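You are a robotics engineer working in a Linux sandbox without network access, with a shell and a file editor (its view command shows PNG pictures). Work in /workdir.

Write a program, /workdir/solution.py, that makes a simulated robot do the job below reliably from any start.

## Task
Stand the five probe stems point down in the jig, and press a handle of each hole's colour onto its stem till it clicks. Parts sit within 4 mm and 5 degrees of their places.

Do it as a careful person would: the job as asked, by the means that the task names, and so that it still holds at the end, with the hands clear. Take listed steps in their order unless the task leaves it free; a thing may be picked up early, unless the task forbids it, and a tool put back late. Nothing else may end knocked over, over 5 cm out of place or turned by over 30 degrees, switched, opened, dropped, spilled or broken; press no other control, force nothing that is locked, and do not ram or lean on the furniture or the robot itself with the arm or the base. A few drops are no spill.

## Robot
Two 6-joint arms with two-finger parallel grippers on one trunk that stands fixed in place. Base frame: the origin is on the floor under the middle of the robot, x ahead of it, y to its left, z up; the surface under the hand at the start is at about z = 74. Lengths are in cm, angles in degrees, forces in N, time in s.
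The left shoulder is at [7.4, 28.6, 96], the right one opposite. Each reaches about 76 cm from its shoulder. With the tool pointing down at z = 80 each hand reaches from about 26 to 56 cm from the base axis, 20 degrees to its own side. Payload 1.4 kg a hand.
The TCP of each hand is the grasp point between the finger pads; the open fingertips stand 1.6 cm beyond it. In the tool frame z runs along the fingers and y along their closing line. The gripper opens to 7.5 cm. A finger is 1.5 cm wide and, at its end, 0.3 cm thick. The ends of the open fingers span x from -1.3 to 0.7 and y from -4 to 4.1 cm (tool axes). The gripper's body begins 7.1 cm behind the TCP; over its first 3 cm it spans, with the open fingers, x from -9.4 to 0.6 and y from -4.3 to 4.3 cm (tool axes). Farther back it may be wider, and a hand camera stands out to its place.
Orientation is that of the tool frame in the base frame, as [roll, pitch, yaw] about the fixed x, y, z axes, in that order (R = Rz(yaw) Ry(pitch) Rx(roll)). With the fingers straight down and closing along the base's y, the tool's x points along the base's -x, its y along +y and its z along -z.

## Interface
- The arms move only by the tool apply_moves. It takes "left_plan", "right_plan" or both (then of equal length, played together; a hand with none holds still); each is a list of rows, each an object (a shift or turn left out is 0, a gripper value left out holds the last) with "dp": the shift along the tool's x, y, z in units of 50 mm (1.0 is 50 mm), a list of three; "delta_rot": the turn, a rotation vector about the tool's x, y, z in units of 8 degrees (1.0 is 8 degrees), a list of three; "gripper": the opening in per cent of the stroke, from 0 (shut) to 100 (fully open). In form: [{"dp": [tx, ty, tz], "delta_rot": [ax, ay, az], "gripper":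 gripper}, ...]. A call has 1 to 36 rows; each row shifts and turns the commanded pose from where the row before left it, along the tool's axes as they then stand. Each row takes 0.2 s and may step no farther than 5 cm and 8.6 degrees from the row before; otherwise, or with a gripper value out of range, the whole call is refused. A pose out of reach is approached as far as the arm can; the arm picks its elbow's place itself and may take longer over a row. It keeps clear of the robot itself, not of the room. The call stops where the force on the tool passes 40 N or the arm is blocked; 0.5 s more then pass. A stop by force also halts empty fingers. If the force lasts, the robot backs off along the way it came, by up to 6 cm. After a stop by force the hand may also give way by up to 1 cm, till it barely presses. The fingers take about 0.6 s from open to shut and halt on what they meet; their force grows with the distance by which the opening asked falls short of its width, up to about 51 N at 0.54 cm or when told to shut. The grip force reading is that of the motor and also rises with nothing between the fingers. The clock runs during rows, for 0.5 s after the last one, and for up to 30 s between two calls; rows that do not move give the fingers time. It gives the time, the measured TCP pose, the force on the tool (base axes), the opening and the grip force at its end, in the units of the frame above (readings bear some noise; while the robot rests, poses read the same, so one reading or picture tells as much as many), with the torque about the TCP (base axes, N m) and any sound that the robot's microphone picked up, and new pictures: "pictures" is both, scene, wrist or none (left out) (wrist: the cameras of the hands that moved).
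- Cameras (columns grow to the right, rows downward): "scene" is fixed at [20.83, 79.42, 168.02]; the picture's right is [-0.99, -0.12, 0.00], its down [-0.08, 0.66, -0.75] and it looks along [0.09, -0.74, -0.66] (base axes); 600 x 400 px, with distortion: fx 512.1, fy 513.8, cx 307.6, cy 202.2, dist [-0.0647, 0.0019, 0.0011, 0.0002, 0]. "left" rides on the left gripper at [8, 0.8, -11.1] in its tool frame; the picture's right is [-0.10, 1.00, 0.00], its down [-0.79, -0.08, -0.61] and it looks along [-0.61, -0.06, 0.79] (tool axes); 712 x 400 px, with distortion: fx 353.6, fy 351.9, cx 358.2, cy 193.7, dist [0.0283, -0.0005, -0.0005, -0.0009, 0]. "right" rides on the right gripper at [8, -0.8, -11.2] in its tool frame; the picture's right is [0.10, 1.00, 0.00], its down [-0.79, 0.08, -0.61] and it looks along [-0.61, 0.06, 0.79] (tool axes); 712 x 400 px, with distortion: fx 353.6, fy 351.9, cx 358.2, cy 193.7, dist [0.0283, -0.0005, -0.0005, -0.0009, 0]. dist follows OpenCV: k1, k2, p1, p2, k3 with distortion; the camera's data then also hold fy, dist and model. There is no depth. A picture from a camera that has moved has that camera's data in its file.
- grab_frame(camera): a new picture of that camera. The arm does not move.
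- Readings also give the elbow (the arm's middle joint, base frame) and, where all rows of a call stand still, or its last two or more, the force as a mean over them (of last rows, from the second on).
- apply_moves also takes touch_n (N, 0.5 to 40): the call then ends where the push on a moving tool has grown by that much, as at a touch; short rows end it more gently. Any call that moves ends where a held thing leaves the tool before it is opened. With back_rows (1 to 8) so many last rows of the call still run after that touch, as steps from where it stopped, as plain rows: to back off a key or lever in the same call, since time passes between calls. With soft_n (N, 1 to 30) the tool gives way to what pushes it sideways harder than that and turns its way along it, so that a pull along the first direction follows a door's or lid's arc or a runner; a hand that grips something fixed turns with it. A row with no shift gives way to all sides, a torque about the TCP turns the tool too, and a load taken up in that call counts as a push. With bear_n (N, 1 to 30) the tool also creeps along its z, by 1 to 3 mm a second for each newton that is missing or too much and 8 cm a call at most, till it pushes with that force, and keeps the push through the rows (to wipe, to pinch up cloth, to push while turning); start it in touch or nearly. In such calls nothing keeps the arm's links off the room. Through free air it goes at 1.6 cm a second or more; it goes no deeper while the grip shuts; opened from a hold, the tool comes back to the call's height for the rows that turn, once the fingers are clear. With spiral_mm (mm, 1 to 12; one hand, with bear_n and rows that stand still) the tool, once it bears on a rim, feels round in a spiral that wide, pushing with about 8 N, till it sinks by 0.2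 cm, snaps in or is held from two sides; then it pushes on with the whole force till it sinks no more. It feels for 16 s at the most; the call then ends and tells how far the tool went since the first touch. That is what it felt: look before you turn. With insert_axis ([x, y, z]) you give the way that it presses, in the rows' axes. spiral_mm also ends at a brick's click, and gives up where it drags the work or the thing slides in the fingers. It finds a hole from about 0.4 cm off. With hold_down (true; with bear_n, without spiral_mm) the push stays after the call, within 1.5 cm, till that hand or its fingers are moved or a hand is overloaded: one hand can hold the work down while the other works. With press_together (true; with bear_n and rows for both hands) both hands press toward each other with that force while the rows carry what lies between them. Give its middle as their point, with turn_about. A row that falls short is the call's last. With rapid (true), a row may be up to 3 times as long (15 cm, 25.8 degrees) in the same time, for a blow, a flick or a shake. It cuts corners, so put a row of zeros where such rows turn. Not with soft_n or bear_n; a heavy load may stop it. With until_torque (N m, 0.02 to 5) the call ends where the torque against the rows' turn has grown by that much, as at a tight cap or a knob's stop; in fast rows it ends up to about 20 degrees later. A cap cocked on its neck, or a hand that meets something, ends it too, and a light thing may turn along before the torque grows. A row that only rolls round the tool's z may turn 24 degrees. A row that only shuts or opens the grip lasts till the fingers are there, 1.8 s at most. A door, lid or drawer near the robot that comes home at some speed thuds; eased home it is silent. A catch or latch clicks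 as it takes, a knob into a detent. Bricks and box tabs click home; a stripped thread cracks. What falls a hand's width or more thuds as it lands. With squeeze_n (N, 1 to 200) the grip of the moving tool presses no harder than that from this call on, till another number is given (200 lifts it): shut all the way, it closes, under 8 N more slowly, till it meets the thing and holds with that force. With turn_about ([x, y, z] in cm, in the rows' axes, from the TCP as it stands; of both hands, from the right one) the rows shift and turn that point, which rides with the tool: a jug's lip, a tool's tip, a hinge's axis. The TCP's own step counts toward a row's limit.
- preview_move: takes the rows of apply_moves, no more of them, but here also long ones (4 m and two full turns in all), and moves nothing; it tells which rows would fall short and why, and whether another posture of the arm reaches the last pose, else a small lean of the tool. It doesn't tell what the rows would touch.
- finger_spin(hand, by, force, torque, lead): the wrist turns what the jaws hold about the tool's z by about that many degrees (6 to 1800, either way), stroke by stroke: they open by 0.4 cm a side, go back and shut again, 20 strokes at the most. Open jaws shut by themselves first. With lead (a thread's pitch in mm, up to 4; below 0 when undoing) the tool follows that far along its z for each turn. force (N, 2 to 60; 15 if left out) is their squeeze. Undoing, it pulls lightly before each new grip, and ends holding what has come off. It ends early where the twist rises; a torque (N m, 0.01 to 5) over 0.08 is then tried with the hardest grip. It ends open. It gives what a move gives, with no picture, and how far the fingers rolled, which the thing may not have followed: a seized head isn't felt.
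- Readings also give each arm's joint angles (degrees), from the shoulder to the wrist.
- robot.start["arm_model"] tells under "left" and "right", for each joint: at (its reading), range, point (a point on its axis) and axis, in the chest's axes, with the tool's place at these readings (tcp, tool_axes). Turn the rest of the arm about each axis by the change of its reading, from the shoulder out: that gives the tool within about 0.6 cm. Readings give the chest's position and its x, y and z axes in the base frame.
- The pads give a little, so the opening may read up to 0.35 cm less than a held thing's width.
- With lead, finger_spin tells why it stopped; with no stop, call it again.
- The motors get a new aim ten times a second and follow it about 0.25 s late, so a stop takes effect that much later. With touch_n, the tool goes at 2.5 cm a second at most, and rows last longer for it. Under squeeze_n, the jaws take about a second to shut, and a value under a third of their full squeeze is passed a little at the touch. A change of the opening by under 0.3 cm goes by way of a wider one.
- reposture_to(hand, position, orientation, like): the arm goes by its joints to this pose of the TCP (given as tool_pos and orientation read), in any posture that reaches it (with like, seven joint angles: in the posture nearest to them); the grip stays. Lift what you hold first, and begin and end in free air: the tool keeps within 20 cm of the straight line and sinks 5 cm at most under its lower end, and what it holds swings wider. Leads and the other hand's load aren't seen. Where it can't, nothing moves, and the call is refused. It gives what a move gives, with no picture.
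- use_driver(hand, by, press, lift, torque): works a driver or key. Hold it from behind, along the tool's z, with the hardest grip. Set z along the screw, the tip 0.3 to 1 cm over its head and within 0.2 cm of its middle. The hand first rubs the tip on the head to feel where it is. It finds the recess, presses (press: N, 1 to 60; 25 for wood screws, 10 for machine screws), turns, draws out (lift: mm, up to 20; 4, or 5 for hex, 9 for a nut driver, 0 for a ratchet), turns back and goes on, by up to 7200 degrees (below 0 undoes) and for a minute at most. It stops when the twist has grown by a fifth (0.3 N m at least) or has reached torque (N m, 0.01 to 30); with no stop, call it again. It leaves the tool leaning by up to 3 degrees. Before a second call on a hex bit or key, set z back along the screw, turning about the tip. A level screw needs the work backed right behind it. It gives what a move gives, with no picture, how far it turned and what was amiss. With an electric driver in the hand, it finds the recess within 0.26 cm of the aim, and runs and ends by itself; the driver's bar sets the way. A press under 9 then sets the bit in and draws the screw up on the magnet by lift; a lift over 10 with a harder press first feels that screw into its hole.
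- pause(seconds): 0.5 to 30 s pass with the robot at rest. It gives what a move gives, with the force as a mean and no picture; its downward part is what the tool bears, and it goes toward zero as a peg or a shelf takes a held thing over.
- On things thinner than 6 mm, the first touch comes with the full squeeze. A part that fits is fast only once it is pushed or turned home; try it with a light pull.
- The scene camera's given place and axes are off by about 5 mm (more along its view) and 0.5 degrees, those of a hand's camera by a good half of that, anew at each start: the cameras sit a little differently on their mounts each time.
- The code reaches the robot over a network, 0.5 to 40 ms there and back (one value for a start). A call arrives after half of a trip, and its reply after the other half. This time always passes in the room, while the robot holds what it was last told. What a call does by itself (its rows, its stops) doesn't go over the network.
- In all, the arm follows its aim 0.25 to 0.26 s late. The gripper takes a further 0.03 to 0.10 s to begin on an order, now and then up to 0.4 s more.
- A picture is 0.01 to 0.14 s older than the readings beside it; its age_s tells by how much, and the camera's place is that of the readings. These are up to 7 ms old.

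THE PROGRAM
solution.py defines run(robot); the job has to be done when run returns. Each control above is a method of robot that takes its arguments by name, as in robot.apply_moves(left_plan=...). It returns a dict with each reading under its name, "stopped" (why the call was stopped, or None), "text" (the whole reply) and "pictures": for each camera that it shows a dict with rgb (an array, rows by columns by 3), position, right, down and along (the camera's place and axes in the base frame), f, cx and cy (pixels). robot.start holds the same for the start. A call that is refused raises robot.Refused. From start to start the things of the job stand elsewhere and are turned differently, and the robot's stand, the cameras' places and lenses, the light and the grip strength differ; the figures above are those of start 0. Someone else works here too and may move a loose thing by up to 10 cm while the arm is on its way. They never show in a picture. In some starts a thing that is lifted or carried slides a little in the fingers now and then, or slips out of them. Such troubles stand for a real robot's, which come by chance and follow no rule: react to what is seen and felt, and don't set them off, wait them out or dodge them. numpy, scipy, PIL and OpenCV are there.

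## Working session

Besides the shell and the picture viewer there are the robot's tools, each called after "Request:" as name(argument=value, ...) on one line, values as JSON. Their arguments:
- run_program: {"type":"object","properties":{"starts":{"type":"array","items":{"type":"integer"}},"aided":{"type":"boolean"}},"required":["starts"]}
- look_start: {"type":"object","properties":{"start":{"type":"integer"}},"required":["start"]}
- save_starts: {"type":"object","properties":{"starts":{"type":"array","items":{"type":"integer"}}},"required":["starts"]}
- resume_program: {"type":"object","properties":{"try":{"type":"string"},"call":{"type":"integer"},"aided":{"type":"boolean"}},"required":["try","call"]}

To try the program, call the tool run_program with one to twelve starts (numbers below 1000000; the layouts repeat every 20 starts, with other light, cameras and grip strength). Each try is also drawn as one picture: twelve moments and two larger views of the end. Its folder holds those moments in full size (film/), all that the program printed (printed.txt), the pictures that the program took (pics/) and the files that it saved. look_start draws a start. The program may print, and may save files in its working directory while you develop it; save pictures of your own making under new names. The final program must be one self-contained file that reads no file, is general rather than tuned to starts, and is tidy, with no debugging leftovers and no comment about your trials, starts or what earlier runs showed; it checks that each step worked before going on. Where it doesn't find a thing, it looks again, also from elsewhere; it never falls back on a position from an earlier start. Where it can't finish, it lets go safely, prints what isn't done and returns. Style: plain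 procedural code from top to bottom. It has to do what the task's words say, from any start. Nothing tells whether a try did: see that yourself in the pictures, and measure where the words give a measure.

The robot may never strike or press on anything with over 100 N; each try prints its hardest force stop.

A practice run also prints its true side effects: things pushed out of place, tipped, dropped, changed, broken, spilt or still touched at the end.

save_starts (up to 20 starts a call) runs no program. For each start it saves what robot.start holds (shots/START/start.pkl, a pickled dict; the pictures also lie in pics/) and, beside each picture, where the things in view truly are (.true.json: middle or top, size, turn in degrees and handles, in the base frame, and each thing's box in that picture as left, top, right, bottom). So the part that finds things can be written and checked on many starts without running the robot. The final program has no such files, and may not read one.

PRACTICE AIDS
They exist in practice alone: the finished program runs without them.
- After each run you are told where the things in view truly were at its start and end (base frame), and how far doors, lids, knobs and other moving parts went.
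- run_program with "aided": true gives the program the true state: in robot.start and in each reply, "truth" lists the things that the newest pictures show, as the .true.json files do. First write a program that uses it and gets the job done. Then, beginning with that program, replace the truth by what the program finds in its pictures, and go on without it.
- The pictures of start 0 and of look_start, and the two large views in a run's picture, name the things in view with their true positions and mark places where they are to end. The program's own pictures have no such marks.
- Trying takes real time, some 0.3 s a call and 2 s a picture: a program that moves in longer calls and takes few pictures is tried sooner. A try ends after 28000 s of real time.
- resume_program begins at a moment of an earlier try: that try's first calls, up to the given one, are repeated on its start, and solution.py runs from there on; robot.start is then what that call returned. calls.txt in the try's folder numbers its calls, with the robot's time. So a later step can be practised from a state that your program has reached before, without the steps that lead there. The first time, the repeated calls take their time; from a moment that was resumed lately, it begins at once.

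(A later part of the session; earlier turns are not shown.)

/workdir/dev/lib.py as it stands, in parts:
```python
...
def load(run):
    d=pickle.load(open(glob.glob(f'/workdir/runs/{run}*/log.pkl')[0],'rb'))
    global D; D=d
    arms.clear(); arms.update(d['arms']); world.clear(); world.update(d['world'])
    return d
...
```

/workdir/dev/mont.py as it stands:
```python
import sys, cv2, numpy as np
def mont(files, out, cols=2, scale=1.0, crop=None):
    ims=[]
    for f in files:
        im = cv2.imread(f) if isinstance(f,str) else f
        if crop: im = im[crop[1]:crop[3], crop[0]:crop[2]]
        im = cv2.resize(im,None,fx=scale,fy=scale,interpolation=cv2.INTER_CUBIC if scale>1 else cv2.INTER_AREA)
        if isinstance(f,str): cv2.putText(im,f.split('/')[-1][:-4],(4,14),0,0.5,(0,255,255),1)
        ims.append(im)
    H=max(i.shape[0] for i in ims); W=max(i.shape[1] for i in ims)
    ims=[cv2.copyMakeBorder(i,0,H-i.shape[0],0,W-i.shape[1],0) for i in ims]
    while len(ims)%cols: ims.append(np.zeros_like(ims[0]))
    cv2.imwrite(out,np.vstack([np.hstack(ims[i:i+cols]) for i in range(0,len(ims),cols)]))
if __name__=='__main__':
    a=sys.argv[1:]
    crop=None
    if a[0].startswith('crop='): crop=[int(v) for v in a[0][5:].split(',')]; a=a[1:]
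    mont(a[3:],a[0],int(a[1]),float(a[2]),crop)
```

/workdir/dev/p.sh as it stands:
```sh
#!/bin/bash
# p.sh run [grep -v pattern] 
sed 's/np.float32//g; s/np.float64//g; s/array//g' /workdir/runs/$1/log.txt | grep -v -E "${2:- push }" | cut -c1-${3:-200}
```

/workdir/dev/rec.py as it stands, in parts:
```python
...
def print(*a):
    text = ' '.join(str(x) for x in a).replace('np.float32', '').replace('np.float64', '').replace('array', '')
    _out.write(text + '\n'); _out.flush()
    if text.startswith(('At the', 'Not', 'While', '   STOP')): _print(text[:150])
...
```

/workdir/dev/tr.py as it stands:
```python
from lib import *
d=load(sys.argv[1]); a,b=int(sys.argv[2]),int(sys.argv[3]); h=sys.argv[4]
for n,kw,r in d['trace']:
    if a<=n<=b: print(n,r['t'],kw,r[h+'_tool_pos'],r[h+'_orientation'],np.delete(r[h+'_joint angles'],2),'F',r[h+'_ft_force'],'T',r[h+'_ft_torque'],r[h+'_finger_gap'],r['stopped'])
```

Request:
run_program(starts=[9,10,11,12,13,14,15,16,17,18,19,28], aided=true)

```text
start 9: the program ran to its end; ended at 1167 s after 750 calls; force stops 0; side effects: none; picture: runs/025_start9/film.png
truly, at the start (base frame, cm): probe stem middle [30.8, -15.2, 76.6], turned 95.0 degrees; probe stem middle [34.4, -15.1, 76.6], turned 95.0 degrees; probe stem middle [38.0, -15.0, 76.6], turned 95.0 degrees; probe stem middle [41.6, -14.3, 76.6], turned 95.0 degrees; probe stem middle [45.2, -14.2, 76.6], turned 95.0 degrees; red handle middle [42.0, 5.8, 75.7], turned 65.0 degrees; yellow handle middle [35.2, 8.2, 75.7], turned 65.0 degrees; green handle middle [45.4, 4.6, 75.7], turned 65.0 degrees; blue handle middle [31.8, 9.3, 75.7], turned 65.0 degrees; black handle middle [38.6, 7.0, 75.7], turned 65.0 degrees; handle board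 middle [38.6, 7.0, 74.5], turned -109.0 degrees; stem rest middle [38.0, -14.8, 75.4], turned -85.0 degrees; red hose plug middle [30.2, 19.9, 74.7], turned 90.0 degrees; blue hose plug middle [38.8, 19.9, 74.7], turned 90.0 degrees; yellow hose plug middle [34.5, 23.9, 74.7], turned 90.0 degrees; green hose plug middle [43.1, 23.9, 74.7], turned 90.0 degrees
truly, at the end (base frame, cm): probe stem middle [52.9, -14.7, 84.9], turned -157.0 degrees; probe stem middle [53.0, -10.0, 84.9], turned -163.0 degrees; probe stem middle [53.1, -5.0, 84.9], turned -163.0 degrees; probe stem middle [52.9, 4.7, 84.9], turned -166.0 degrees; probe stem middle [52.9, -0.3, 84.9], turned -166.0 degrees; red handle middle [52.7, 4.8, 95.7], turned 154.0 degrees; yellow handle middle [52.8, -0.5, 95.7], turned 178.0 degrees; green handle middle [53.2, -5.0, 95.7], turned 155.0 degrees; blue handle middle [53.0, -10.1, 95.7], turned 170.0 degrees; black handle middle [52.8, -14.9, 95.7], turned 165.0 degrees; handle board middle [39.8, 6.4, 74.5], turned -107.0 degrees; red hose plug middle [30.2, 19.9, 74.7], turned 90.0 degrees; yellow hose plug middle [34.5, 23.9, 74.7], turned 90.0 degrees; stem rest middle [37.9, -14.9, 75.4], turned -85.0 degrees; blue hose plug middle [38.8, 19.9, 74.7], turned 90.0 degrees; green hose plug middle [43.1, 23.9, 74.7], turned 90.0 degrees
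At the red hole: the stem does not find its seat.

start 10: the program ran to its end; ended at 80 s after 51 calls; force stops 0; side effects: none; picture: runs/025_start10/film.png
truly, at the start (base frame, cm): probe stem middle [30.7, -25.4, 76.6], turned 96.0 degrees; probe stem middle [34.3, -25.2, 76.6], turned 96.0 degrees; probe stem middle [37.9, -25.0, 76.6], turned 96.0 degrees; probe stem middle [41.4, -24.2, 76.6], turned 96.0 degrees; probe stem middle [45.0, -23.9, 76.6], turned 96.0 degrees; red handle middle [41.1, -3.3, 75.7], turned 78.0 degrees; yellow handle middle [33.9, -2.6, 75.7], turned 78.0 degrees; green handle middle [44.7, -3.7, 75.7], turned 78.0 degrees; blue handle middle [30.4, -2.2, 75.7], turned 78.0 degrees; black handle middle [37.5, -3.0, 75.7], turned 78.0 degrees; stem rest middle [37.9, -24.8, 75.4], turned -84.0 degrees; red hose plug middle [30.2, 15.0, 74.7], turned 90.0 degrees; handle board middle [37.5, -3.0, 74.5], turned -96.0 degrees; blue hose plug middle [38.8, 15.0, 74.7], turned 90.0 degrees; yellow hose plug middle [34.5, 19.0, 74.7], turned 90.0 degrees; green hose plug middle [43.1, 19.0, 74.7], turned 90.0 degrees
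truly, at the end (base frame, cm): probe stem middle [30.7, -25.4, 76.6], turned 96.0 degrees; probe stem middle [34.3, -25.2, 76.6], turned 96.0 degrees; probe stem middle [37.9, -25.0, 76.6], turned 96.0 degrees; probe stem middle [41.4, -24.2, 76.6], turned 96.0 degrees; probe stem middle [45.0, -23.9, 76.6], turned 96.0 degrees; red handle middle [41.1, -3.3, 75.7], turned 78.0 degrees; yellow handle middle [33.9, -2.6, 75.7], turned 78.0 degrees; green handle middle [44.7, -3.7, 75.7], turned 78.0 degrees; blue handle middle [30.4, -2.2, 75.7], turned 78.0 degrees; black handle middle [37.5, -3.0, 75.7], turned 78.0 degrees; handle board middle [37.5, -3.0, 74.5], turned -96.0 degrees; stem rest middle [37.9, -24.8, 75.4], turned -84.0 degrees; blue hose plug middle [38.8, 15.0, 74.7], turned 90.0 degrees; red hose plug middle [30.2, 15.0, 74.7], turned 90.0 degrees; green hose plug middle [43.1, 19.0, 74.7], turned 90.0 degrees; leaflet middle [72.5, -11.1, 87.3], turned -85.0 degrees
Nothing is done: the left arm does not get where it is sent.

start 11: the program ran to its end; ended at 936 s after 601 calls; force stops 0; side effects: none; picture: runs/025_start11/film.png
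truly, at the start (base frame, cm): probe stem middle [34.2, -16.1, 76.6], turned 118.0 degrees; probe stem middle [37.5, -14.6, 76.6], turned 118.0 degrees; probe stem middle [40.7, -13.1, 76.6], turned 118.0 degrees; probe stem middle [43.7, -11.0, 76.6], turned 118.0 degrees; probe stem middle [47.0, -9.5, 76.6], turned 118.0 degrees; red handle middle [42.4, 14.3, 75.7], turned 83.0 degrees; yellow handle middle [35.2, 14.5, 75.7], turned 83.0 degrees; green handle middle [46.0, 14.3, 75.7], turned 83.0 degrees; blue handle middle [31.6, 14.5, 75.7], turned 83.0 degrees; black handle middle [38.8, 14.4, 75.7], turned 83.0 degrees; yellow hose plug middle [34.5, 33.9, 74.7], turned 90.0 degrees; red hose plug middle [30.2, 29.9, 74.7], turned 90.0 degrees; blue hose plug middle [38.8, 29.9, 74.7], turned 90.0 degrees; green hose plug middle [43.1, 33.9, 74.7], turned 90.0 degrees; handle board middle [38.8, 14.4, 74.5], turned -91.0 degrees
truly, at the end (base frame, cm): probe stem middle [53.0, 0.1, 84.9], turned -166.0 degrees; probe stem middle [53.1, -4.6, 84.9], turned -157.0 degrees; probe stem middle [52.9, 9.7, 84.9], turned -169.0 degrees; probe stem middle [52.9, 14.5, 84.9], turned -164.0 degrees; probe stem middle [52.9, 4.9, 84.9], turned -169.0 degrees; red handle middle [52.8, 14.3, 95.7], turned 160.0 degrees; yellow handle middle [52.8, 9.6, 95.7], turned 171.0 degrees; green handle middle [52.7, 4.8, 95.7], turned 162.0 degrees; blue handle middle [53.0, -0.1, 95.7], turned 178.0 degrees; black handle middle [53.3, -4.5, 95.7], turned 160.0 degrees; stem rest middle [40.4, -13.0, 75.4], turned -62.0 degrees; handle board middle [39.1, 14.0, 74.5], turned -87.0 degrees; leaflet middle [72.5, -7.7, 87.3], turned -86.0 degrees; blue hose plug middle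 [38.8, 29.9, 74.7], turned 90.0 degrees; red hose plug middle [30.2, 29.9, 74.7], turned 90.0 degrees; green hose plug middle [43.1, 33.9, 74.7], turned 90.0 degrees

start 12: the program ran to its end; ended at 755 s after 480 calls; force stops 0; side effects: none; picture: runs/025_start12/film.png
truly, at the start (base frame, cm): probe stem middle [25.1, -14.8, 76.6], turned 102.0 degrees; probe stem middle [28.7, -14.3, 76.6], turned 102.0 degrees; probe stem middle [32.3, -13.7, 76.6], turned 102.0 degrees; probe stem middle [35.7, -12.6, 76.6], turned 102.0 degrees; probe stem middle [39.3, -12.1, 76.6], turned 102.0 degrees; red handle middle [35.8, 6.3, 75.7], turned 63.0 degrees; yellow handle middle [29.0, 8.9, 75.7], turned 63.0 degrees; green handle middle [39.1, 5.1, 75.7], turned 63.0 degrees; blue handle middle [25.7, 10.1, 75.7], turned 63.0 degrees; black handle middle [32.4, 7.6, 75.7], turned 63.0 degrees; stem rest middle [32.2, -13.5, 75.4], turned -78.0 degrees; handle board middle [32.4, 7.6, 74.5], turned -111.0 degrees; red hose plug middle [25.2, 19.9, 74.7], turned 90.0 degrees; blue hose plug middle [33.8, 19.9, 74.7], turned 90.0 degrees; yellow hose plug middle [29.5, 23.9, 74.7], turned 90.0 degrees; green hose plug middle [38.1, 23.9, 74.7], turned 90.0 degrees
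truly, at the end (base frame, cm): probe stem middle [48.0, -9.8, 84.9], turned -166.0 degrees; probe stem middle [47.9, -14.7, 84.9], turned -162.0 degrees; probe stem middle [48.0, -5.1, 84.9], turned -163.0 degrees; probe stem middle [48.1, -0.2, 84.9], turned -164.0 degrees; probe stem middle [47.9, 4.5, 84.9], turned -165.0 degrees; red handle middle [47.7, 4.3, 95.7], turned 151.0 degrees; yellow handle middle [48.2, -0.3, 95.7], turned 178.0 degrees; green handle middle [48.1, -5.3, 95.7], turned 155.0 degrees; blue handle middle [48.0, -9.8, 95.7], turned 179.0 degrees; black handle middle [47.8, -14.8, 95.7], turned 158.0 degrees; red hose plug middle [25.2, 19.9, 74.7], turned 90.0 degrees; yellow hose plug middle [29.5, 23.9, 74.7], turned 90.0 degrees; handle board middle [32.8, 6.6, 74.5], turned -107.0 degrees; blue hose plug middle [33.8, 19.9, 74.7], turned 90.0 degrees; stem rest middle [32.0, -13.6, 75.4], turned -78.0 degrees; green hose plug middle [38.1, 23.9, 74.7], turned 90.0 degrees

start 13: the program ran to its end; ended at 869 s after 557 calls; force stops 0; side effects: none; picture: runs/025_start13/film.png
truly, at the start (base frame, cm): probe stem middle [31.1, -11.6, 76.6], turned 86.0 degrees; probe stem middle [34.6, -12.1, 76.6], turned 86.0 degrees; probe stem middle [38.2, -12.6, 76.6], turned 86.0 degrees; probe stem middle [41.8, -12.5, 76.6], turned 86.0 degrees; probe stem middle [45.4, -12.9, 76.6], turned 86.0 degrees; red handle middle [40.7, 10.7, 75.7], turned 70.0 degrees; yellow handle middle [33.7, 12.4, 75.7], turned 70.0 degrees; green handle middle [44.2, 9.9, 75.7], turned 70.0 degrees; blue handle middle [30.2, 13.3, 75.7], turned 70.0 degrees; black handle middle [37.2, 11.6, 75.7], turned 70.0 degrees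; handle board middle [37.2, 11.6, 74.5], turned -104.0 degrees; red hose plug middle [30.2, 24.9, 74.7], turned 90.0 degrees; blue hose plug middle [38.8, 24.9, 74.7], turned 90.0 degrees; yellow hose plug middle [34.5, 28.9, 74.7], turned 90.0 degrees; stem rest middle [38.2, -12.4, 75.4], turned -94.0 degrees; green hose plug middle [43.1, 28.9, 74.7], turned 90.0 degrees
truly, at the end (base frame, cm): probe stem middle [52.9, -9.6, 84.9], turned -162.0 degrees; probe stem middle [52.9, -4.7, 84.9], turned -166.0 degrees; probe stem middle [52.9, 0.0, 84.9], turned -165.0 degrees; probe stem middle [53.1, 9.5, 84.9], turned -164.0 degrees; probe stem middle [53.0, 4.9, 84.9], turned -152.0 degrees; red handle middle [53.3, 9.4, 95.7], turned 156.0 degrees; yellow handle middle [53.0, 5.0, 95.7], turned -178.0 degrees; green handle middle [52.7, 0.0, 95.7], turned 153.0 degrees; blue handle middle [52.7, -4.6, 95.7], turned 173.0 degrees; black handle middle [52.7, -9.7, 95.7], turned 160.0 degrees; stem rest middle [38.1, -12.4, 75.4], turned -95.0 degrees; handle board middle [37.7, 11.1, 74.5], turned -101.0 degrees; leaflet middle [75.7, -11.3, 87.3], turned -95.0 degrees; blue hose plug middle [38.8, 24.9, 74.7], turned 90.0 degrees; green hose plug middle [43.1, 28.9, 74.7], turned 90.0 degrees

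start 14: the program ran to its end; ended at 1133 s after 747 calls; force stops 0; side effects: none; picture: runs/025_start14/film.png
truly, at the start (base frame, cm): probe stem middle [27.3, -20.6, 76.6], turned 119.0 degrees; probe stem middle [30.6, -19.0, 76.6], turned 119.0 degrees; probe stem middle [33.8, -17.4, 76.6], turned 119.0 degrees; probe stem middle [36.7, -15.3, 76.6], turned 119.0 degrees; probe stem middle [40.0, -13.7, 76.6], turned 119.0 degrees; red handle middle [35.4, 10.1, 75.7], turned 85.0 degrees; yellow handle middle [28.2, 9.9, 75.7], turned 85.0 degrees; green handle middle [39.0, 10.1, 75.7], turned 85.0 degrees; blue handle middle [24.6, 9.8, 75.7], turned 85.0 degrees; black handle middle [31.8, 10.0, 75.7], turned 85.0 degrees; handle board middle [31.8, 10.0, 74.5], turned -89.0 degrees; blue hose plug middle [33.8, 24.9, 74.7], turned 90.0 degrees; stem rest middle [33.7, -17.2, 75.4], turned -61.0 degrees; red hose plug middle [25.2, 24.9, 74.7], turned 90.0 degrees; yellow hose plug middle [29.5, 28.9, 74.7], turned 90.0 degrees; green hose plug middle [38.1, 28.9, 74.7], turned 90.0 degrees
truly, at the end (base frame, cm): probe stem middle [48.0, 0.1, 84.9], turned -169.0 degrees; probe stem middle [48.0, -9.5, 84.9], turned -159.0 degrees; probe stem middle [47.9, 9.6, 84.9], turned -176.0 degrees; probe stem middle [47.9, 4.8, 84.9], turned -170.0 degrees; probe stem middle [48.0, -4.7, 84.9], turned -173.0 degrees; red handle middle [47.7, 9.7, 95.7], turned 159.0 degrees; yellow handle middle [47.7, 4.7, 95.7], turned -180.0 degrees; green handle middle [48.0, 0.3, 95.7], turned 148.0 degrees; blue handle middle [47.9, -4.7, 95.7], turned 160.0 degrees; black handle middle [48.1, -9.4, 95.7], turned 159.0 degrees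; stem rest middle [33.5, -17.4, 75.4], turned -61.0 degrees; handle board middle [33.5, 9.5, 74.5], turned -88.0 degrees; leaflet middle [67.1, -5.1, 87.3], turned -85.0 degrees; blue hose plug middle [33.8, 24.9, 74.7], turned 90.0 degrees; green hose plug middle [38.1, 28.9, 74.7], turned 90.0 degrees; red hose plug middle [25.2, 24.9, 74.7], turned 90.0 degrees
At the green hole: the fingers did not close on the green handle.

start 15: the program ran to its end; ended at 822 s after 500 calls; force stops 0; side effects: none; picture: runs/025_start15/film.png
truly, at the start (base frame, cm): probe stem middle [24.7, -18.3, 76.6], turned 89.0 degrees; probe stem middle [28.3, -18.5, 76.6], turned 89.0 degrees; probe stem middle [31.9, -18.8, 76.6], turned 89.0 degrees; probe stem middle [35.5, -18.5, 76.6], turned 89.0 degrees; probe stem middle [39.1, -18.8, 76.6], turned 89.0 degrees; red handle middle [36.3, 9.3, 75.7], turned 116.0 degrees; yellow handle middle [30.3, 5.4, 75.7], turned 116.0 degrees; green handle middle [39.4, 11.2, 75.7], turned 116.0 degrees; blue handle middle [27.2, 3.5, 75.7], turned 116.0 degrees; black handle middle [33.3, 7.3, 75.7], turned 116.0 degrees; stem rest middle [31.9, -18.6, 75.4], turned -91.0 degrees; yellow hose plug middle [29.5, 23.9, 74.7], turned 90.0 degrees; green hose plug middle [38.1, 23.9, 74.7], turned 90.0 degrees; red hose plug middle [25.2, 19.9, 74.7], turned 90.0 degrees; blue hose plug middle [33.8, 19.9, 74.7], turned 90.0 degrees; handle board middle [33.3, 7.3, 74.5], turned -58.0 degrees
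truly, at the end (base frame, cm): probe stem middle [47.9, -9.9, 84.9], turned -164.0 degrees; probe stem middle [47.9, -14.6, 84.9], turned -159.0 degrees; probe stem middle [47.9, -5.0, 84.9], turned -167.0 degrees; probe stem middle [48.1, -0.3, 84.9], turned -164.0 degrees; probe stem middle [47.9, 4.5, 84.9], turned -160.0 degrees; red handle middle [47.8, 4.4, 95.7], turned -149.0 degrees; yellow handle middle [48.3, -0.5, 95.7], turned 176.0 degrees; green handle middle [47.7, -4.9, 95.7], turned -146.0 degrees; blue handle middle [47.7, -10.1, 95.7], turned -171.0 degrees; black handle middle [47.7, -14.5, 95.7], turned -159.0 degrees; red hose plug middle [25.2, 19.9, 74.7], turned 90.0 degrees; yellow hose plug middle [29.5, 23.9, 74.7], turned 90.0 degrees; handle board middle [33.1, 7.3, 74.5], turned -56.0 degrees; blue hose plug middle [33.8, 19.9, 74.7], turned 90.0 degrees; leaflet middle [65.3, -5.8, 87.3], turned -103.0 degrees; green hose plug middle [38.1, 23.9, 74.7], turned 90.0 degrees

start 16: the program ran to its end; ended at 880 s after 581 calls; force stops 0; side effects: none; picture: runs/025_start16/film.png
truly, at the start (base frame, cm): probe stem middle [31.2, -12.2, 76.6], turned 90.0 degrees; probe stem middle [34.8, -12.4, 76.6], turned 90.0 degrees; probe stem middle [38.4, -12.6, 76.6], turned 90.0 degrees; probe stem middle [42.0, -12.2, 76.6], turned 90.0 degrees; probe stem middle [45.6, -12.4, 76.6], turned 90.0 degrees; red handle middle [42.0, 5.5, 75.7], turned 68.0 degrees; yellow handle middle [35.1, 7.5, 75.7], turned 68.0 degrees; green handle middle [45.5, 4.5, 75.7], turned 68.0 degrees; blue handle middle [31.6, 8.5, 75.7], turned 68.0 degrees; black handle middle [38.5, 6.5, 75.7], turned 68.0 degrees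; handle board middle [38.5, 6.5, 74.5], turned -106.0 degrees; red hose plug middle [30.2, 19.9, 74.7], turned 90.0 degrees; stem rest middle [38.4, -12.4, 75.4], turned -90.0 degrees; blue hose plug middle [38.8, 19.9, 74.7], turned 90.0 degrees; yellow hose plug middle [34.5, 23.9, 74.7], turned 90.0 degrees; green hose plug middle [43.1, 23.9, 74.7], turned 90.0 degrees
truly, at the end (base frame, cm): probe stem middle [53.1, -14.6, 84.9], turned -158.0 degrees; probe stem middle [52.9, -9.9, 84.9], turned -157.0 degrees; probe stem middle [52.9, -5.1, 84.9], turned -166.0 degrees; probe stem middle [52.9, -0.3, 84.9], turned -168.0 degrees; probe stem middle [53.0, 4.4, 84.9], turned -157.0 degrees; red handle middle [52.9, 4.3, 95.7], turned 164.0 degrees; yellow handle middle [52.8, -0.5, 95.7], turned 169.0 degrees; green handle middle [52.7, -5.1, 95.7], turned 167.0 degrees; blue handle middle [52.9, -10.0, 95.7], turned 179.0 degrees; black handle middle [53.1, -14.6, 95.7], turned 155.0 degrees; red hose plug middle [30.2, 19.9, 74.7], turned 90.0 degrees; yellow hose plug middle [34.5, 23.9, 74.7], turned 90.0 degrees; stem rest middle [38.1, -12.5, 75.4], turned -90.0 degrees; blue hose plug middle [38.8, 19.9, 74.7], turned 90.0 degrees; green hose plug middle [43.1, 23.9, 74.7], turned 90.0 degrees; handle board middle [39.6, 6.0, 74.5], turned -104.0 degrees

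start 17: the program ran to its end; ended at 802 s after 508 calls; force stops 0; side effects: none; picture: runs/025_start17/film.png
truly, at the start (base frame, cm): probe stem middle [33.3, -33.1, 76.6], turned 112.0 degrees; probe stem middle [36.7, -31.9, 76.6], turned 112.0 degrees; probe stem middle [40.1, -30.8, 76.6], turned 112.0 degrees; probe stem middle [43.3, -29.1, 76.6], turned 112.0 degrees; probe stem middle [46.7, -27.9, 76.6], turned 112.0 degrees; red handle middle [42.2, -1.7, 75.7], turned 80.0 degrees; yellow handle middle [35.0, -1.2, 75.7], turned 80.0 degrees; green handle middle [45.8, -2.0, 75.7], turned 80.0 degrees; blue handle middle [31.4, -1.0, 75.7], turned 80.0 degrees; black handle middle [38.6, -1.5, 75.7], turned 80.0 degrees; stem rest middle [40.0, -30.6, 75.4], turned -68.0 degrees; yellow hose plug middle [34.5, 13.9, 74.7], turned 90.0 degrees; green hose plug middle [43.1, 13.9, 74.7], turned 90.0 degrees; red hose plug middle [30.2, 9.9, 74.7], turned 90.0 degrees; blue hose plug middle [38.8, 9.9, 74.7], turned 90.0 degrees
truly, at the end (base frame, cm): probe stem middle [52.8, -24.6, 84.9], turned -151.0 degrees; probe stem middle [52.9, -5.4, 84.9], turned -170.0 degrees; probe stem middle [53.1, -10.2, 84.9], turned -174.0 degrees; probe stem middle [52.9, -19.8, 84.9], turned -165.0 degrees; probe stem middle [53.1, -15.1, 84.9], turned -150.0 degrees; red handle middle [52.7, -5.3, 95.7], turned -151.0 degrees; yellow handle middle [53.2, -10.2, 95.7], turned -171.0 degrees; green handle middle [53.3, -15.1, 95.7], turned -161.0 degrees; blue handle middle [52.7, -19.8, 95.7], turned -176.0 degrees; black handle middle [52.6, -24.6, 95.7], turned -162.0 degrees; handle board middle [38.8, -1.5, 74.5], turned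 -91.0 degrees; leaflet middle [74.2, -15.4, 87.3], turned -79.0 degrees; stem rest middle [39.7, -30.7, 75.4], turned -68.0 degrees; green hose plug middle [43.1, 13.9, 74.7], turned 90.0 degrees

start 18: the program crashed; ended at 1455 s after 914 calls; force stops 0; side effects: none; picture: runs/025_start18/film.png
truly, at the start (base frame, cm): probe stem middle [32.7, -6.9, 76.6], turned 90.0 degrees; probe stem middle [36.3, -7.1, 76.6], turned 90.0 degrees; probe stem middle [39.9, -7.3, 76.6], turned 90.0 degrees; probe stem middle [43.5, -6.9, 76.6], turned 90.0 degrees; probe stem middle [47.1, -7.1, 76.6], turned 90.0 degrees; red handle middle [42.0, 14.3, 75.7], turned 98.0 degrees; yellow handle middle [35.0, 12.6, 75.7], turned 98.0 degrees; green handle middle [45.5, 15.2, 75.7], turned 98.0 degrees; blue handle middle [31.5, 11.7, 75.7], turned 98.0 degrees; black handle middle [38.5, 13.5, 75.7], turned 98.0 degrees; stem rest middle [39.9, -7.1, 75.4], turned -90.0 degrees; handle board middle [38.5, 13.5, 74.5], turned -76.0 degrees; red hose plug middle [30.2, 29.9, 74.7], turned 90.0 degrees; blue hose plug middle [38.8, 29.9, 74.7], turned 90.0 degrees; yellow hose plug middle [34.5, 33.9, 74.7], turned 90.0 degrees; green hose plug middle [43.1, 33.9, 74.7], turned 90.0 degrees
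truly, at the end (base frame, cm): probe stem middle [52.9, 0.2, 84.9], turned -169.0 degrees; probe stem middle [52.9, -4.7, 84.9], turned -156.0 degrees; probe stem middle [52.9, 9.7, 84.9], turned -159.0 degrees; probe stem middle [53.0, 14.7, 84.9], turned -170.0 degrees; probe stem middle [53.0, 5.1, 84.9], turned -148.0 degrees; red handle middle [52.9, 14.9, 95.7], turned 154.0 degrees; yellow handle middle [52.8, 9.5, 95.7], turned -168.0 degrees; green handle middle [53.1, 5.4, 95.7], turned 169.0 degrees; blue handle middle [52.7, 0.3, 95.7], turned -178.0 degrees; black handle middle [52.8, -4.8, 95.7], turned -134.0 degrees; stem rest middle [39.9, -7.3, 75.4], turned -89.0 degrees; handle board middle [38.9, 13.7, 74.5], turned -74.0 degrees; leaflet middle [79.9, 5.4, 87.3], turned -89.0 degrees
ring the right arm: a pose is out of reach of the right arm.
While clearing the right arm: no free way for the right arm.
While clearing the right arm: no free way for the right arm.
At the blue hole: no free way for the right arm.
While clearing the right arm: a pose is out of reach of the right arm.
While clearing the right arm: no free way for the right arm.
While clearing the right arm: no free way for the right arm.
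At the blue hole: no free way for the right arm.
While clearing the right arm: a pose is out of reach of the right arm.
While clearing the right arm: no free way for the right arm.
While clearing the right arm: no free way for the right arm.
At the blue hole: no free way for the right arm.
While clearing the right arm: a pose is out of reach of the right arm.
While clearing the right arm: no free way for the right arm.
While clearing the right arm: no free way for the right arm.
At the blue hole: no free way for the right arm.
While clearing the right arm: a pose is out of reach of the right arm.
While clearing the right arm: no free way for the right arm.
While clearing the right arm: no free way for the right arm.
At the blue hole: no free way for the right arm.
While clearing the right arm: a pose is out of reach of the right arm.
While clearing the right arm: no free way for the right arm.
While clearing the right arm: no free way for the right arm.
While clearing the right arm: a pose is out of reach of the right arm.
While clearing the right arm: no free way for the right arm.
While clearing the right arm: no free way for the right arm.
Traceback (most recent call last):
  File "solution.py", line 1357, in run
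    job(robot)
    ~~~^^^^^^^
  File "solution.py", line 1285, in job
    inspect(world['holes'][2], world['holes'][2]['colour'])
    ~~~~~~~^^^^^^^^^^^^^^^^^^^^^^^^^^^^^^^^^^^^^^^^^^^^^^^^
  File "solution.py", line 1065, in inspect
    travel(OTHER[hand], TUCKED)
    ~~~~~~^^^^^^^^^^^^^^^^^^^^^
  File "solution.py", line 291, in travel
    corners = [arm['aim']] + (route(hand, arm['q'], goal) if checked else [goal])
                              ~~~~~^^^^^^^^^^^^^^^^^^^^^^
  File "solution.py", line 282, in route
    raise Stuck('no free way for the %s arm' % hand)
<run_path>.Stuck: no free way for the right arm

start 19: the program ran to its end; ended at 759 s after 486 calls; force stops 0; side effects: none; picture: runs/025_start19/film.png
truly, at the start (base frame, cm): probe stem middle [32.3, -31.4, 76.6], turned 104.0 degrees; probe stem middle [35.8, -30.8, 76.6], turned 104.0 degrees; probe stem middle [39.4, -30.1, 76.6], turned 104.0 degrees; probe stem middle [42.8, -28.9, 76.6], turned 104.0 degrees; probe stem middle [46.3, -28.2, 76.6], turned 104.0 degrees; red handle middle [41.0, -3.9, 75.7], turned 90.0 degrees; yellow handle middle [33.8, -4.7, 75.7], turned 90.0 degrees; green handle middle [44.6, -3.5, 75.7], turned 90.0 degrees; blue handle middle [30.3, -5.1, 75.7], turned 90.0 degrees; black handle middle [37.4, -4.3, 75.7], turned 90.0 degrees; handle board middle [37.4, -4.3, 74.5], turned -83.0 degrees; red hose plug middle [30.2, 10.0, 74.7], turned 90.0 degrees; stem rest middle [39.3, -29.9, 75.4], turned -76.0 degrees; blue hose plug middle [38.8, 10.0, 74.7], turned 90.0 degrees; yellow hose plug middle [34.5, 14.0, 74.7], turned 90.0 degrees; green hose plug middle [43.1, 14.0, 74.7], turned 90.0 degrees
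truly, at the end (base frame, cm): probe stem middle [52.9, -19.8, 84.9], turned -161.0 degrees; probe stem middle [52.9, -24.6, 84.9], turned -154.0 degrees; probe stem middle [53.0, -5.3, 84.9], turned -163.0 degrees; probe stem middle [52.9, -15.0, 84.9], turned -160.0 degrees; probe stem middle [53.0, -10.1, 84.9], turned -158.0 degrees; red handle middle [53.0, -5.2, 95.7], turned -152.0 degrees; yellow handle middle [53.0, -10.0, 95.7], turned -176.0 degrees; green handle middle [52.7, -14.9, 95.7], turned -162.0 degrees; blue handle middle [52.7, -19.7, 95.7], turned 179.0 degrees; black handle middle [52.9, -24.6, 95.7], turned -156.0 degrees; handle board middle [37.8, -4.4, 74.5], turned -81.0 degrees; yellow hose plug middle [34.5, 14.0, 74.7], turned 90.0 degrees; red hose plug middle [30.2, 10.0, 74.7], turned 90.0 degrees; leaflet middle [73.3, -23.9, 87.3], turned -91.0 degrees; stem rest middle [38.8, -30.1, 75.4], turned -76.0 degrees; blue hose plug middle [38.8, 10.0, 74.7], turned 90.0 degrees

start 28: the program ran to its end; ended at 923 s after 577 calls; force stops 0; side effects: none; picture: runs/025_start28/film.png
truly, at the start (base frame, cm): probe stem middle [31.3, -0.9, 76.6], turned 90.0 degrees; probe stem middle [34.9, -1.2, 76.6], turned 90.0 degrees; probe stem middle [38.5, -1.4, 76.6], turned 90.0 degrees; probe stem middle [42.1, -1.0, 76.6], turned 90.0 degrees; probe stem middle [45.7, -1.2, 76.6], turned 90.0 degrees; red handle middle [40.6, 20.1, 75.7], turned 81.0 degrees; yellow handle middle [33.5, 20.4, 75.7], turned 81.0 degrees; green handle middle [44.2, 20.0, 75.7], turned 81.0 degrees; blue handle middle [29.9, 20.5, 75.7], turned 81.0 degrees; black handle middle [37.0, 20.2, 75.7], turned 81.0 degrees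; stem rest middle [38.5, -1.2, 75.4], turned -90.0 degrees; handle board middle [37.0, 20.2, 74.5], turned -92.0 degrees; red hose plug middle [30.2, 29.9, 74.7], turned 90.0 degrees; blue hose plug middle [38.8, 29.9, 74.7], turned 90.0 degrees; yellow hose plug middle [34.5, 33.9, 74.7], turned 90.0 degrees; green hose plug middle [43.1, 33.9, 74.7], turned 90.0 degrees
truly, at the end (base frame, cm): probe stem middle [52.9, -4.6, 84.9], turned -154.0 degrees; probe stem middle [52.9, 0.2, 84.9], turned -160.0 degrees; probe stem middle [53.1, 14.5, 84.9], turned -167.0 degrees; probe stem middle [53.0, 9.6, 84.9], turned -157.0 degrees; probe stem middle [53.0, 4.8, 84.9], turned -150.0 degrees; red handle middle [53.2, 14.4, 95.7], turned 169.0 degrees; yellow handle middle [52.9, 9.5, 95.7], turned 176.0 degrees; green handle middle [53.0, 4.7, 95.7], turned -174.0 degrees; blue handle middle [52.7, 0.2, 95.7], turned 154.0 degrees; black handle middle [52.7, -4.5, 95.7], turned 178.0 degrees; stem rest middle [38.2, -1.2, 75.4], turned -90.0 degrees; handle board middle [39.0, 19.3, 74.5], turned -89.0 degrees; leaflet middle [76.0, -0.9, 87.3], turned -83.0 degrees; blue hose plug middle [38.8, 29.9, 74.7], turned 90.0 degrees; green hose plug middle [43.1, 33.9, 74.7], turned 90.0 degrees; red hose plug middle [30.2, 29.9, 74.7], turned 90.0 degrees
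```

```bash
cd /workdir; python3 dev/tr.py 025_start10 40 52 left; cat > dev/ta.py <<'E'
from lib import *
d=load(sys.argv[1]); a,b=int(sys.argv[2]),int(sys.argv[3])
for n,h,aim,q,F,T in d['aims']:
    if a<=n<=b: print(n,h,'aim',aim,'q',q,'d',aim-q,'F',F)
E
cd dev; python3 ta.py 025_start10 40 52; cd ..; for r in 9 11 13 14 16 18 28; do echo "=== $r"; grep -E "PUSHED|At the|AGAIN|STOP|Not|unreach" runs/025_start$r/log.txt | cut -c1-120 | sed 's/PUSHED//; s/nudge//' | paste - - | head -30; done
```

```text
40 65.2 {} [39.88, -8.53, 95.34] [-137.9, 5.2, -116.3] [ 50.5  19.8 100.1  21.8 109.6 105.3] F [-3.6, 6.5, -1.8] T [-0.12, -0.01, -0.03] 7.5 None
42 67.8 {} [50.53, -0.9, 100.66] [-166.1, -19.6, -100.7] [ 26.1  44.1  45.   71.8  75.5 110.2] F [-8.8, 3.2, -2.2] T [0.04, -0.1, -0.02] 7.5 None
44 70.5 {} [48.76, -11.14, 87.49] [-148.1, 30.7, -109.5] [ 51.2  64.6  35.4  63.  130.2 106.5] F [-7.7, 9.4, -0.8] T [-0.1, 0.1, 0.01] 7.5 None
46 74.4 {} [40.65, -9.99, 85.09] [134.2, 32.1, 116.1] [ 62.   48.   79.8  18.5 134.8  -2.3] F [3.7, -8.6, -2.2] T [-0.01, 0.13, -0.03] 7.5 None
47 75.5 {} [40.72, -10.06, 85.19] [133.8, 32.0, 115.5] [ 62.   47.9  79.9  18.1 134.8  -3. ] F [3.3, -6.4, -2.4] T [-0.01, 0.11, -0.02] 7.5 None
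48 76.6 {} [40.71, -10.06, 85.2] [133.8, 32.0, 115.5] [ 62.   47.9  79.9  18.1 134.8  -3. ] F [3.5, -7.8, -1.5] T [0.01, 0.09, -0.02] 7.5 None
49 77.7 {} [40.71, -10.06, 85.21] [133.8, 32.0, 115.5] [ 62.   47.9  79.9  18.1 134.8  -3. ] F [3.6, -7.1, -2.2] T [0.01, 0.15, -0.01] 7.5 None
50 78.9 {} [40.7, -10.06, 85.21] [133.8, 32.0, 115.5] [ 62.   47.9  79.9  18.1 134.8  -3. ] F [3.5, -6.7, -2.1] T [-0.02, 0.12, -0.03] 7.5 None
51 80.0 {} [40.7, -10.07, 85.22] [133.8, 32.0, 115.5] [ 62.1  47.9  79.9  18.1 134.8  -3. ] F [2.7, -6.8, -1.9] T [0.0, 0.08, -0.04] 7.5 None
40 left aim [ 50.82  20.67  99.13  22.46 110.34 104.63] q [ 50.41  19.81 100.08  21.77 109.59 105.24] d [ 0.41  0.87 -0.96  0.7   0.76 -0.61] F [-3.6, 6.5, -1.8]
42 left aim [ 26.    45.73  43.47  73.11  74.52 110.45] q [ 26.08  44.04  45.04  71.74  75.51 110.26] d [-0.09  1.69 -1.57  1.37 -0.99  0.19] F [-8.8, 3.2, -2.2]
44 left aim [ 51.09  65.52  35.38  61.86 131.2  105.82] q [ 51.16  64.55  35.54  62.98 130.26 106.44] d [-0.07  0.98 -0.16 -1.11  0.94 -0.62] F [-7.7, 9.4, -0.8]
46 left aim [ 68.48  35.15 106.26  -8.27 138.12 -65.  ] q [ 62.01  47.98  79.76  18.55 134.77  -2.26] d [  6.47 -12.84  26.5  -26.82   3.35 -62.74] F [3.7, -8.6, -2.2]
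47 left aim [ 68.48  35.15 106.26  -8.27 138.12 -65.  ] q [ 62.04  47.96  79.8   18.14 134.86  -2.94] d [  6.44 -12.81  26.47 -26.41   3.26 -62.05] F [3.3, -6.4, -2.4]
48 left aim [ 68.48  35.15 106.26  -8.27 138.12 -65.  ] q [ 62.05  47.94  79.81  18.16 134.86  -2.93] d [  6.43 -12.79  26.46 -26.43   3.26 -62.06] F [3.5, -7.8, -1.5]
49 left aim [ 68.48  35.15 106.26  -8.27 138.12 -65.  ] q [ 62.05  47.93  79.8   18.18 134.86  -2.93] d [  6.43 -12.78  26.46 -26.45   3.26 -62.06] F [3.6, -7.1, -2.2]
50 left aim [ 68.48  35.15 106.26  -8.27 138.12 -65.  ] q [ 62.06  47.92  79.81  18.18 134.87  -2.92] d [  6.42 -12.77  26.45 -26.45   3.25 -62.07] F [3.5, -6.7, -2.1]
51 left aim [ 68.48  35.15 106.26  -8.27 138.12 -65.  ] q [ 62.06  47.93  79.77  18.22 134.87  -2.91] d [  6.42 -12.78  26.49 -26.49   3.25 -62.08] F [2.7, -6.8, -1.9]
=== 9
    stem  [0. 0. 0.] deep 3.72 False	    stem  [0. 0. 0.] deep 3.97 False
    stem  [0. 0. 0.] deep 3.85 False	    stem  [0. 0. 0.] deep 3.95 False
    stem  [0. 0. 0.] deep 0.78 False	    stem  [ 0.19 -0.41  0.  ] deep 0.55 False
    stem  [-0.19  0.41  0.  ] deep 0.54 False	    stem  [0. 0. 0.] deep 0.53 False
    stem  [0.25 0.25 0.  ] deep 1.01 False	    stem  [-0.25 -0.25  0.  ] deep 1.18 False
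    stem  [ 0.6 -0.6  0. ] deep 1.06 False	    stem  [-0.6  0.6  0. ] deep 0.91 False
At the red hole: the stem does not find its seat.	    stem  [0. 0. 0.] deep 0.77 False
    stem  [ 0.19 -0.41  0.  ] deep 0.80 False	    stem  [-0.19  0.41  0.  ] deep 0.75 False
    stem  [0. 0. 0.] deep 0.78 False	    stem  [0.27 0.22 0.  ] deep 0.78 False
    stem  [-0.27 -0.22  0.  ] deep 4.26 False	    green  [0. 0. 0.] deep 2.77 True
    red  [0. 0. 0.] deep 2.59 True	    black  [0. 0. 0.] deep 2.69 True
    yellow  [0. 0. 0.] deep 2.57 True	    blue  [0. 0. 0.] deep 2.68 True
=== 11
    stem  [0. 0. 0.] deep 3.94 False	    stem  [0. 0. 0.] deep 3.96 False
    stem  [0. 0. 0.] deep 0.72 False	    stem  [ 0.26 -0.37  0.  ] deep 0.47 False
    stem  [-0.26  0.37  0.  ] deep 0.55 False	    stem  [0. 0. 0.] deep 0.54 False
    stem  [0.34 0.06 0.  ] deep 0.64 False	    stem  [-0.34 -0.06  0.  ] deep 2.72 False
    stem  [0. 0. 0.] deep 4.13 False	    stem  [0. 0. 0.] deep 0.65 False
    stem  [ 0.26 -0.37  0.  ] deep 0.39 False	    stem  [-0.26  0.37  0.  ] deep 3.79 False
    green  [0. 0. 0.] deep 2.69 True	    red  [0. 0. 0.] deep 2.47 True
    black  [0. 0. 0.] deep 2.51 True	    yellow  [0. 0. 0.] deep 2.45 True
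    blue  [0. 0. 0.] deep 2.52 True	
=== 13
    stem  [0. 0. 0.] deep 4.21 False	    stem  [0. 0. 0.] deep 3.97 False
    stem  [0. 0. 0.] deep 3.71 False	    stem  [0. 0. 0.] deep 0.39 False
    stem  [ 0.26 -0.37  0.  ] deep 0.24 False	    stem  [-0.26  0.37  0.  ] deep 0.26 False
    stem  [0. 0. 0.] deep 0.23 False	    stem  [0.34 0.09 0.  ] deep 0.50 False
    stem  [-0.34 -0.09  0.  ] deep 3.70 False	    stem  [0. 0. 0.] deep 4.04 False
    green  [0. 0. 0.] deep 2.36 True	    red  [0. 0. 0.] deep 2.43 True
    black  [0. 0. 0.] deep 2.49 True	    yellow  [0. 0. 0.] deep 2.41 True
    blue  [0. 0. 0.] deep 2.37 True	
=== 14
    stem  [0. 0. 0.] deep 4.38 False	    stem  [0. 0. 0.] deep 4.07 False
    stem  [0. 0. 0.] deep 3.80 False	    stem  [0. 0. 0.] deep 0.55 False
    stem  [ 0.19 -0.41  0.  ] deep 0.39 False	    stem  [-0.19  0.41  0.  ] deep 0.46 False
    stem  [0. 0. 0.] deep 0.50 False	    stem  [0.27 0.22 0.  ] deep 0.50 False
    stem  [-0.27 -0.22  0.  ] deep 3.76 False	    stem  [0. 0. 0.] deep 0.67 False
    stem  [ 0.26 -0.37  0.  ] deep 0.52 False	    stem  [-0.26  0.37  0.  ] deep 0.55 False
    stem  [0. 0. 0.] deep 0.53 False	    stem  [0.35 0.03 0.  ] deep 0.55 False
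    stem  [-0.35 -0.03  0.  ] deep 3.83 False	At the green hole: the fingers did not close on the green handle.
    green  [0. 0. 0.] deep 2.62 True	    red  [0. 0. 0.] deep 2.49 True
    black  [0. 0. 0.] deep 0.36 False	    black  [0. 0. 0.] deep 2.88 True
    yellow  [0. 0. 0.] deep -0.06 False	    yellow  [0. 0. 0.] deep 2.37 True
    blue  [0. 0. 0.] deep 1.44 False	   AGAIN right True
=== 16
    stem  [0. 0. 0.] deep 3.92 False	    stem  [0. 0. 0.] deep 3.88 False
    stem  [0. 0. 0.] deep 3.86 False	    stem  [0. 0. 0.] deep 4.04 False
    stem  [0. 0. 0.] deep 0.87 False	    stem  [ 0.26 -0.37  0.  ] deep 0.95 False
    stem  [-0.26  0.37  0.  ] deep 0.89 False	    stem  [0. 0. 0.] deep 0.77 False
    stem  [0.34 0.09 0.  ] deep 0.71 False	    stem  [-0.34 -0.09  0.  ] deep 3.68 False
    green  [0. 0. 0.] deep 2.47 True	    red  [0. 0. 0.] deep 2.45 True
    black  [0. 0. 0.] deep 2.59 True	    yellow  [0. 0. 0.] deep 2.49 True
    blue  [0. 0. 0.] deep 2.63 True	
=== 18
    stem  [0. 0. 0.] deep 3.94 False	    stem  [0. 0. 0.] deep 0.73 False
    stem  [ 0.23 -0.39  0.  ] deep 0.60 False	    stem  [-0.23  0.39  0.  ] deep 3.72 False
    stem  [0. 0. 0.] deep 0.76 False	    stem  [ 0.26 -0.37  0.  ] deep 0.65 False
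    stem  [-0.26  0.37  0.  ] deep 0.67 False	    stem  [0. 0. 0.] deep 0.74 False
    stem  [0.34 0.06 0.  ] deep 0.75 False	    stem  [-0.34 -0.06  0.  ] deep 3.82 False
    stem  [0. 0. 0.] deep 3.85 False	    stem  [0. 0. 0.] deep 0.94 False
    stem  [ 0.29 -0.34  0.  ] deep 0.91 False	    stem  [-0.29  0.34  0.  ] deep 0.89 False
    stem  [0. 0. 0.] deep 0.89 False	    stem  [0.34 0.06 0.  ] deep 0.87 False
    stem  [-0.34 -0.06  0.  ] deep 0.82 False	    stem  [ 0.15 -0.84  0.  ] deep 1.08 False
    stem  [-0.15  0.84  0.  ] deep 1.02 False	At the red hole: the stem does not find its seat.
    stem  [0. 0. 0.] deep 0.75 False	    stem  [ 0.29 -0.34  0.  ] deep 0.70 False
    stem  [-0.29  0.34  0.  ] deep 0.85 False	    stem  [0. 0. 0.] deep 0.70 False
    stem  [0.34 0.06 0.  ] deep 0.71 False	    stem  [-0.34 -0.06  0.  ] deep 4.03 False
    green  [0. 0. 0.] deep 2.47 True	    red  [0. 0. 0.] deep 2.43 True
    black  [0. 0. 0.] deep 2.26 True	    yellow  [0. 0. 0.] deep 2.54 True
    blue  [0. 0. 0.] deep -0.05 False	    blue  [0. 0. 0.] deep 2.46 True
At the blue hole: a pose is out of reach of the right arm.	At the blue hole: no free way for the right arm.
At the blue hole: no free way for the right arm.	At the blue hole: no free way for the right arm.
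At the blue hole: no free way for the right arm.	At the blue hole: no free way for the right arm.
At the blue hole: no free way for the right arm.	
=== 28
    stem  [0. 0. 0.] deep 3.87 False	    stem  [0. 0. 0.] deep 3.89 False
    stem  [0. 0. 0.] deep 3.68 False	    stem  [0. 0. 0.] deep 4.18 False
    stem  [0. 0. 0.] deep 0.44 False	    stem  [ 0.26 -0.37  0.  ] deep 0.31 False
    stem  [-0.26  0.37  0.  ] deep 0.29 False	    stem  [0. 0. 0.] deep 0.28 False
    stem  [0.34 0.06 0.  ] deep 0.60 False	    stem  [-0.34 -0.06  0.  ] deep 3.75 False
    blue  [0. 0. 0.] deep 2.64 True	    green  [0. 0. 0.] deep 2.53 True
    red  [0. 0. 0.] deep 2.44 True	    black  [0. 0. 0.] deep 2.43 True
    yellow  [0. 0. 0.] deep 2.50 True	
```

```bash
cd /workdir && dev/p.sh 025_start18 XXX 130 | sed -n '/== stem red/,/PUSHED/p' | head -40; cat dev/zm.py
```

```text
== stem red n 332 t 526.1
   grip ((5.835290732676718), ('right', 20, (-6.0))) 11 room 4.3
   examine 76 right [43.33 -7.81 76.56] [-0.  1. -0.] [['f0.62 s0.34 e0.00', 'f0.57 s0.93 e0.39'], ['f0.62 s0.35 e0.00', 'f0.58 s0
      truth {'centre': [43.0, -7.0, 76.6], 'yaw': 10.0, 'tilt': 90}
   grip ((5.46175467336753), ('right', 20, (-6.0))) 12 room 4.4
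   low 77 [-0.  0. -0.] ['f0.53 s0.62 e0.33']
   down 344 [-0.1  -0.19  0.05] [-6.4 -6.8  1.8]
   shut 0.28 [-0.23 -0.35  0.02]
   lifted 78 [ 9.01 -0.    3.43] [-0.94  0.   -0.33] ['f0.43 s0.15 e0.00']
   watch left 393 sight -80.0 [-50.  38.  20. -90.] seen 1.00 [-7.85 43.06 69.78 51.84 37.89 33.79]
   measure 80 [0.05 0.   0.07] [ 0.    0.   -0.01] ['f0.50 s0.77 e0.19']
   measure 81 [-0.07 -0.   -0.08] [-0.01 -0.    0.02] ['f0.59 s0.76 e0.21']
      push 359 deep -0.60 force 0.0 off [ 0.01 -0.16] tilt [0.09 0.28] lead [-0.1   1.21  0.31 -0.52 -0.44 -0.11] F [0.3 0.5 2.5]
      push 360 deep -0.03 force 0.0 off [-0.   -0.16] tilt [0.19 0.36] lead [-0.11  1.26  0.72 -1.29 -0.49  0.39] F [0.6 0.  3.7]
      push 361 deep 0.71 force 0.0 off [ 0.04 -0.11] tilt [0.01 0.15] lead [-0.06  1.17  0.62 -1.15 -0.55  0.51] F [0.7 0.7 2. ]
      push 362 deep 0.75 force 0.0 off [ 0.07 -0.08] tilt [-0.08  0.03] lead [-0.05  1.77  0.75 -1.78 -0.55  0.63] F [-4.3 -2.9  5
      push 363 deep 0.81 force 1.0 off [ 0.07 -0.05] tilt [-0.08  0.02] lead [-0.03  2.14  1.   -0.53 -0.82  0.65] F [-2.6 -2.3  6
      push 364 deep 0.88 force 2.2 off [ 0.07 -0.02] tilt [-0.17 -0.05] lead [-0.    2.57  1.19  1.12 -1.16  0.78] F [-0.8 -0.7  5
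      push 365 deep 0.94 force 3.0 off [ 0.01 -0.02] tilt [-0.11  0.02] lead [-0.02  2.93  1.23  2.32 -1.25  0.87] F [-2.6 -1.4  8
      push 366 deep 0.94 force 3.0 off [ 0.03 -0.  ] tilt [-0.13 -0.01] lead [-0.01  2.91  1.14  2.52 -1.39  0.91] F [-3.2 -2.7  8
   PUSHED stem nudge [0. 0. 0.] deep 0.94 False
== stem red n 511 t 807.8
   watch left 3953 sight 0 [  0.  38.  20. -75.] seen 1.00 [  4.58   8.81 128.51  -4.22  78.41  78.49]
   shows 99 stem red f0.22 s0.75 e0.19 off -1.77
   watch right 1886 sight 30 [  30.   38.   20. -105.] seen 1.00 [ 62.03  54.96  68.67  11.86 136.45 -80.36]
   shows 100 stem red f-0.02 s0.55 e-0.04 off 2.20
   watch left 3241 sight -55 [ -55.   38.   20. -105.] seen 1.00 [-9.57 49.62 72.34 47.58 32.87 40.52]
   shows 101 stem red f0.01 s0.44 e-0.00 off 2.20
   survey 102 right [43.33 -7.85] stem [(([ 42.68, -31.65]), 'f0.61 s1.00 e0.02'), (([43.59, -7.59]), 'f0.56 s0.69 e0.30'), (([36.
   grip ((15.964272422405848), ('right', 20, (-12.0))) 11 room 4.9
   examine 104 right [43.33 -7.61 76.88] [-0.01  1.    0.  ] [['f0.67 s0.36 e0.00', 'f0.60 s0.93 e0.37'], ['f0.63 s0.40 e0.02', 'f
      truth {'centre': [43.0, -6.8, 76.9], 'yaw': 141.0, 'tilt': 90}
   grip ((15.517315065070573), ('right', 10, (0.0))) 11 room 2.8
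   low 105 [ 0.02 -0.04 -0.  ] ['f0.57 s0.86 e0.38']
   down 535 [-0.05  0.02  0.32] [0.  1.1 1.5]
   shut 0.28 [-0.06  0.02  0.37]
   lifted 106 [10.55  0.08  1.81] [-0.99 -0.   -0.17] ['f0.52 s0.14 e0.00']
   watch left 717 sight -70.0 [-50.  38.  20. -90.] seen 1.00 [-7.85 43.06 69.78 51.84 37.89 33.79]
   measure 108 [ 0.33 -0.   -0.29] [-0.03  0.    0.17] ['f0.60 s0.79 e0.14']
   measure 109 [ 0.07 -0.   -0.03] [-0.03  0.    0.15] ['f0.63 s0.79 e0.20']
from lib import *
# usage: zm.py run cols k w h  id:x:y ...
d=load(sys.argv[1]); ims=[]; k=int(sys.argv[3]); w,h=int(sys.argv[4]),int(sys.argv[5])
for a in sys.argv[6:]:
    i,x,y=map(int,a.split(':')); s=shot_of(d['log'][i]); im=cv2.copyMakeBorder(bgr(s),200,200,200,200,0)
    ims.append(label(cv2.resize(im[y+200-h//2:y+200+h//2,x+200-w//2:x+200+w//2],None,fx=k,fy=k,interpolation=cv2.INTER_CUBIC),i))
mont(ims,'/workdir/v/a.png',int(sys.argv[2]),1)
```

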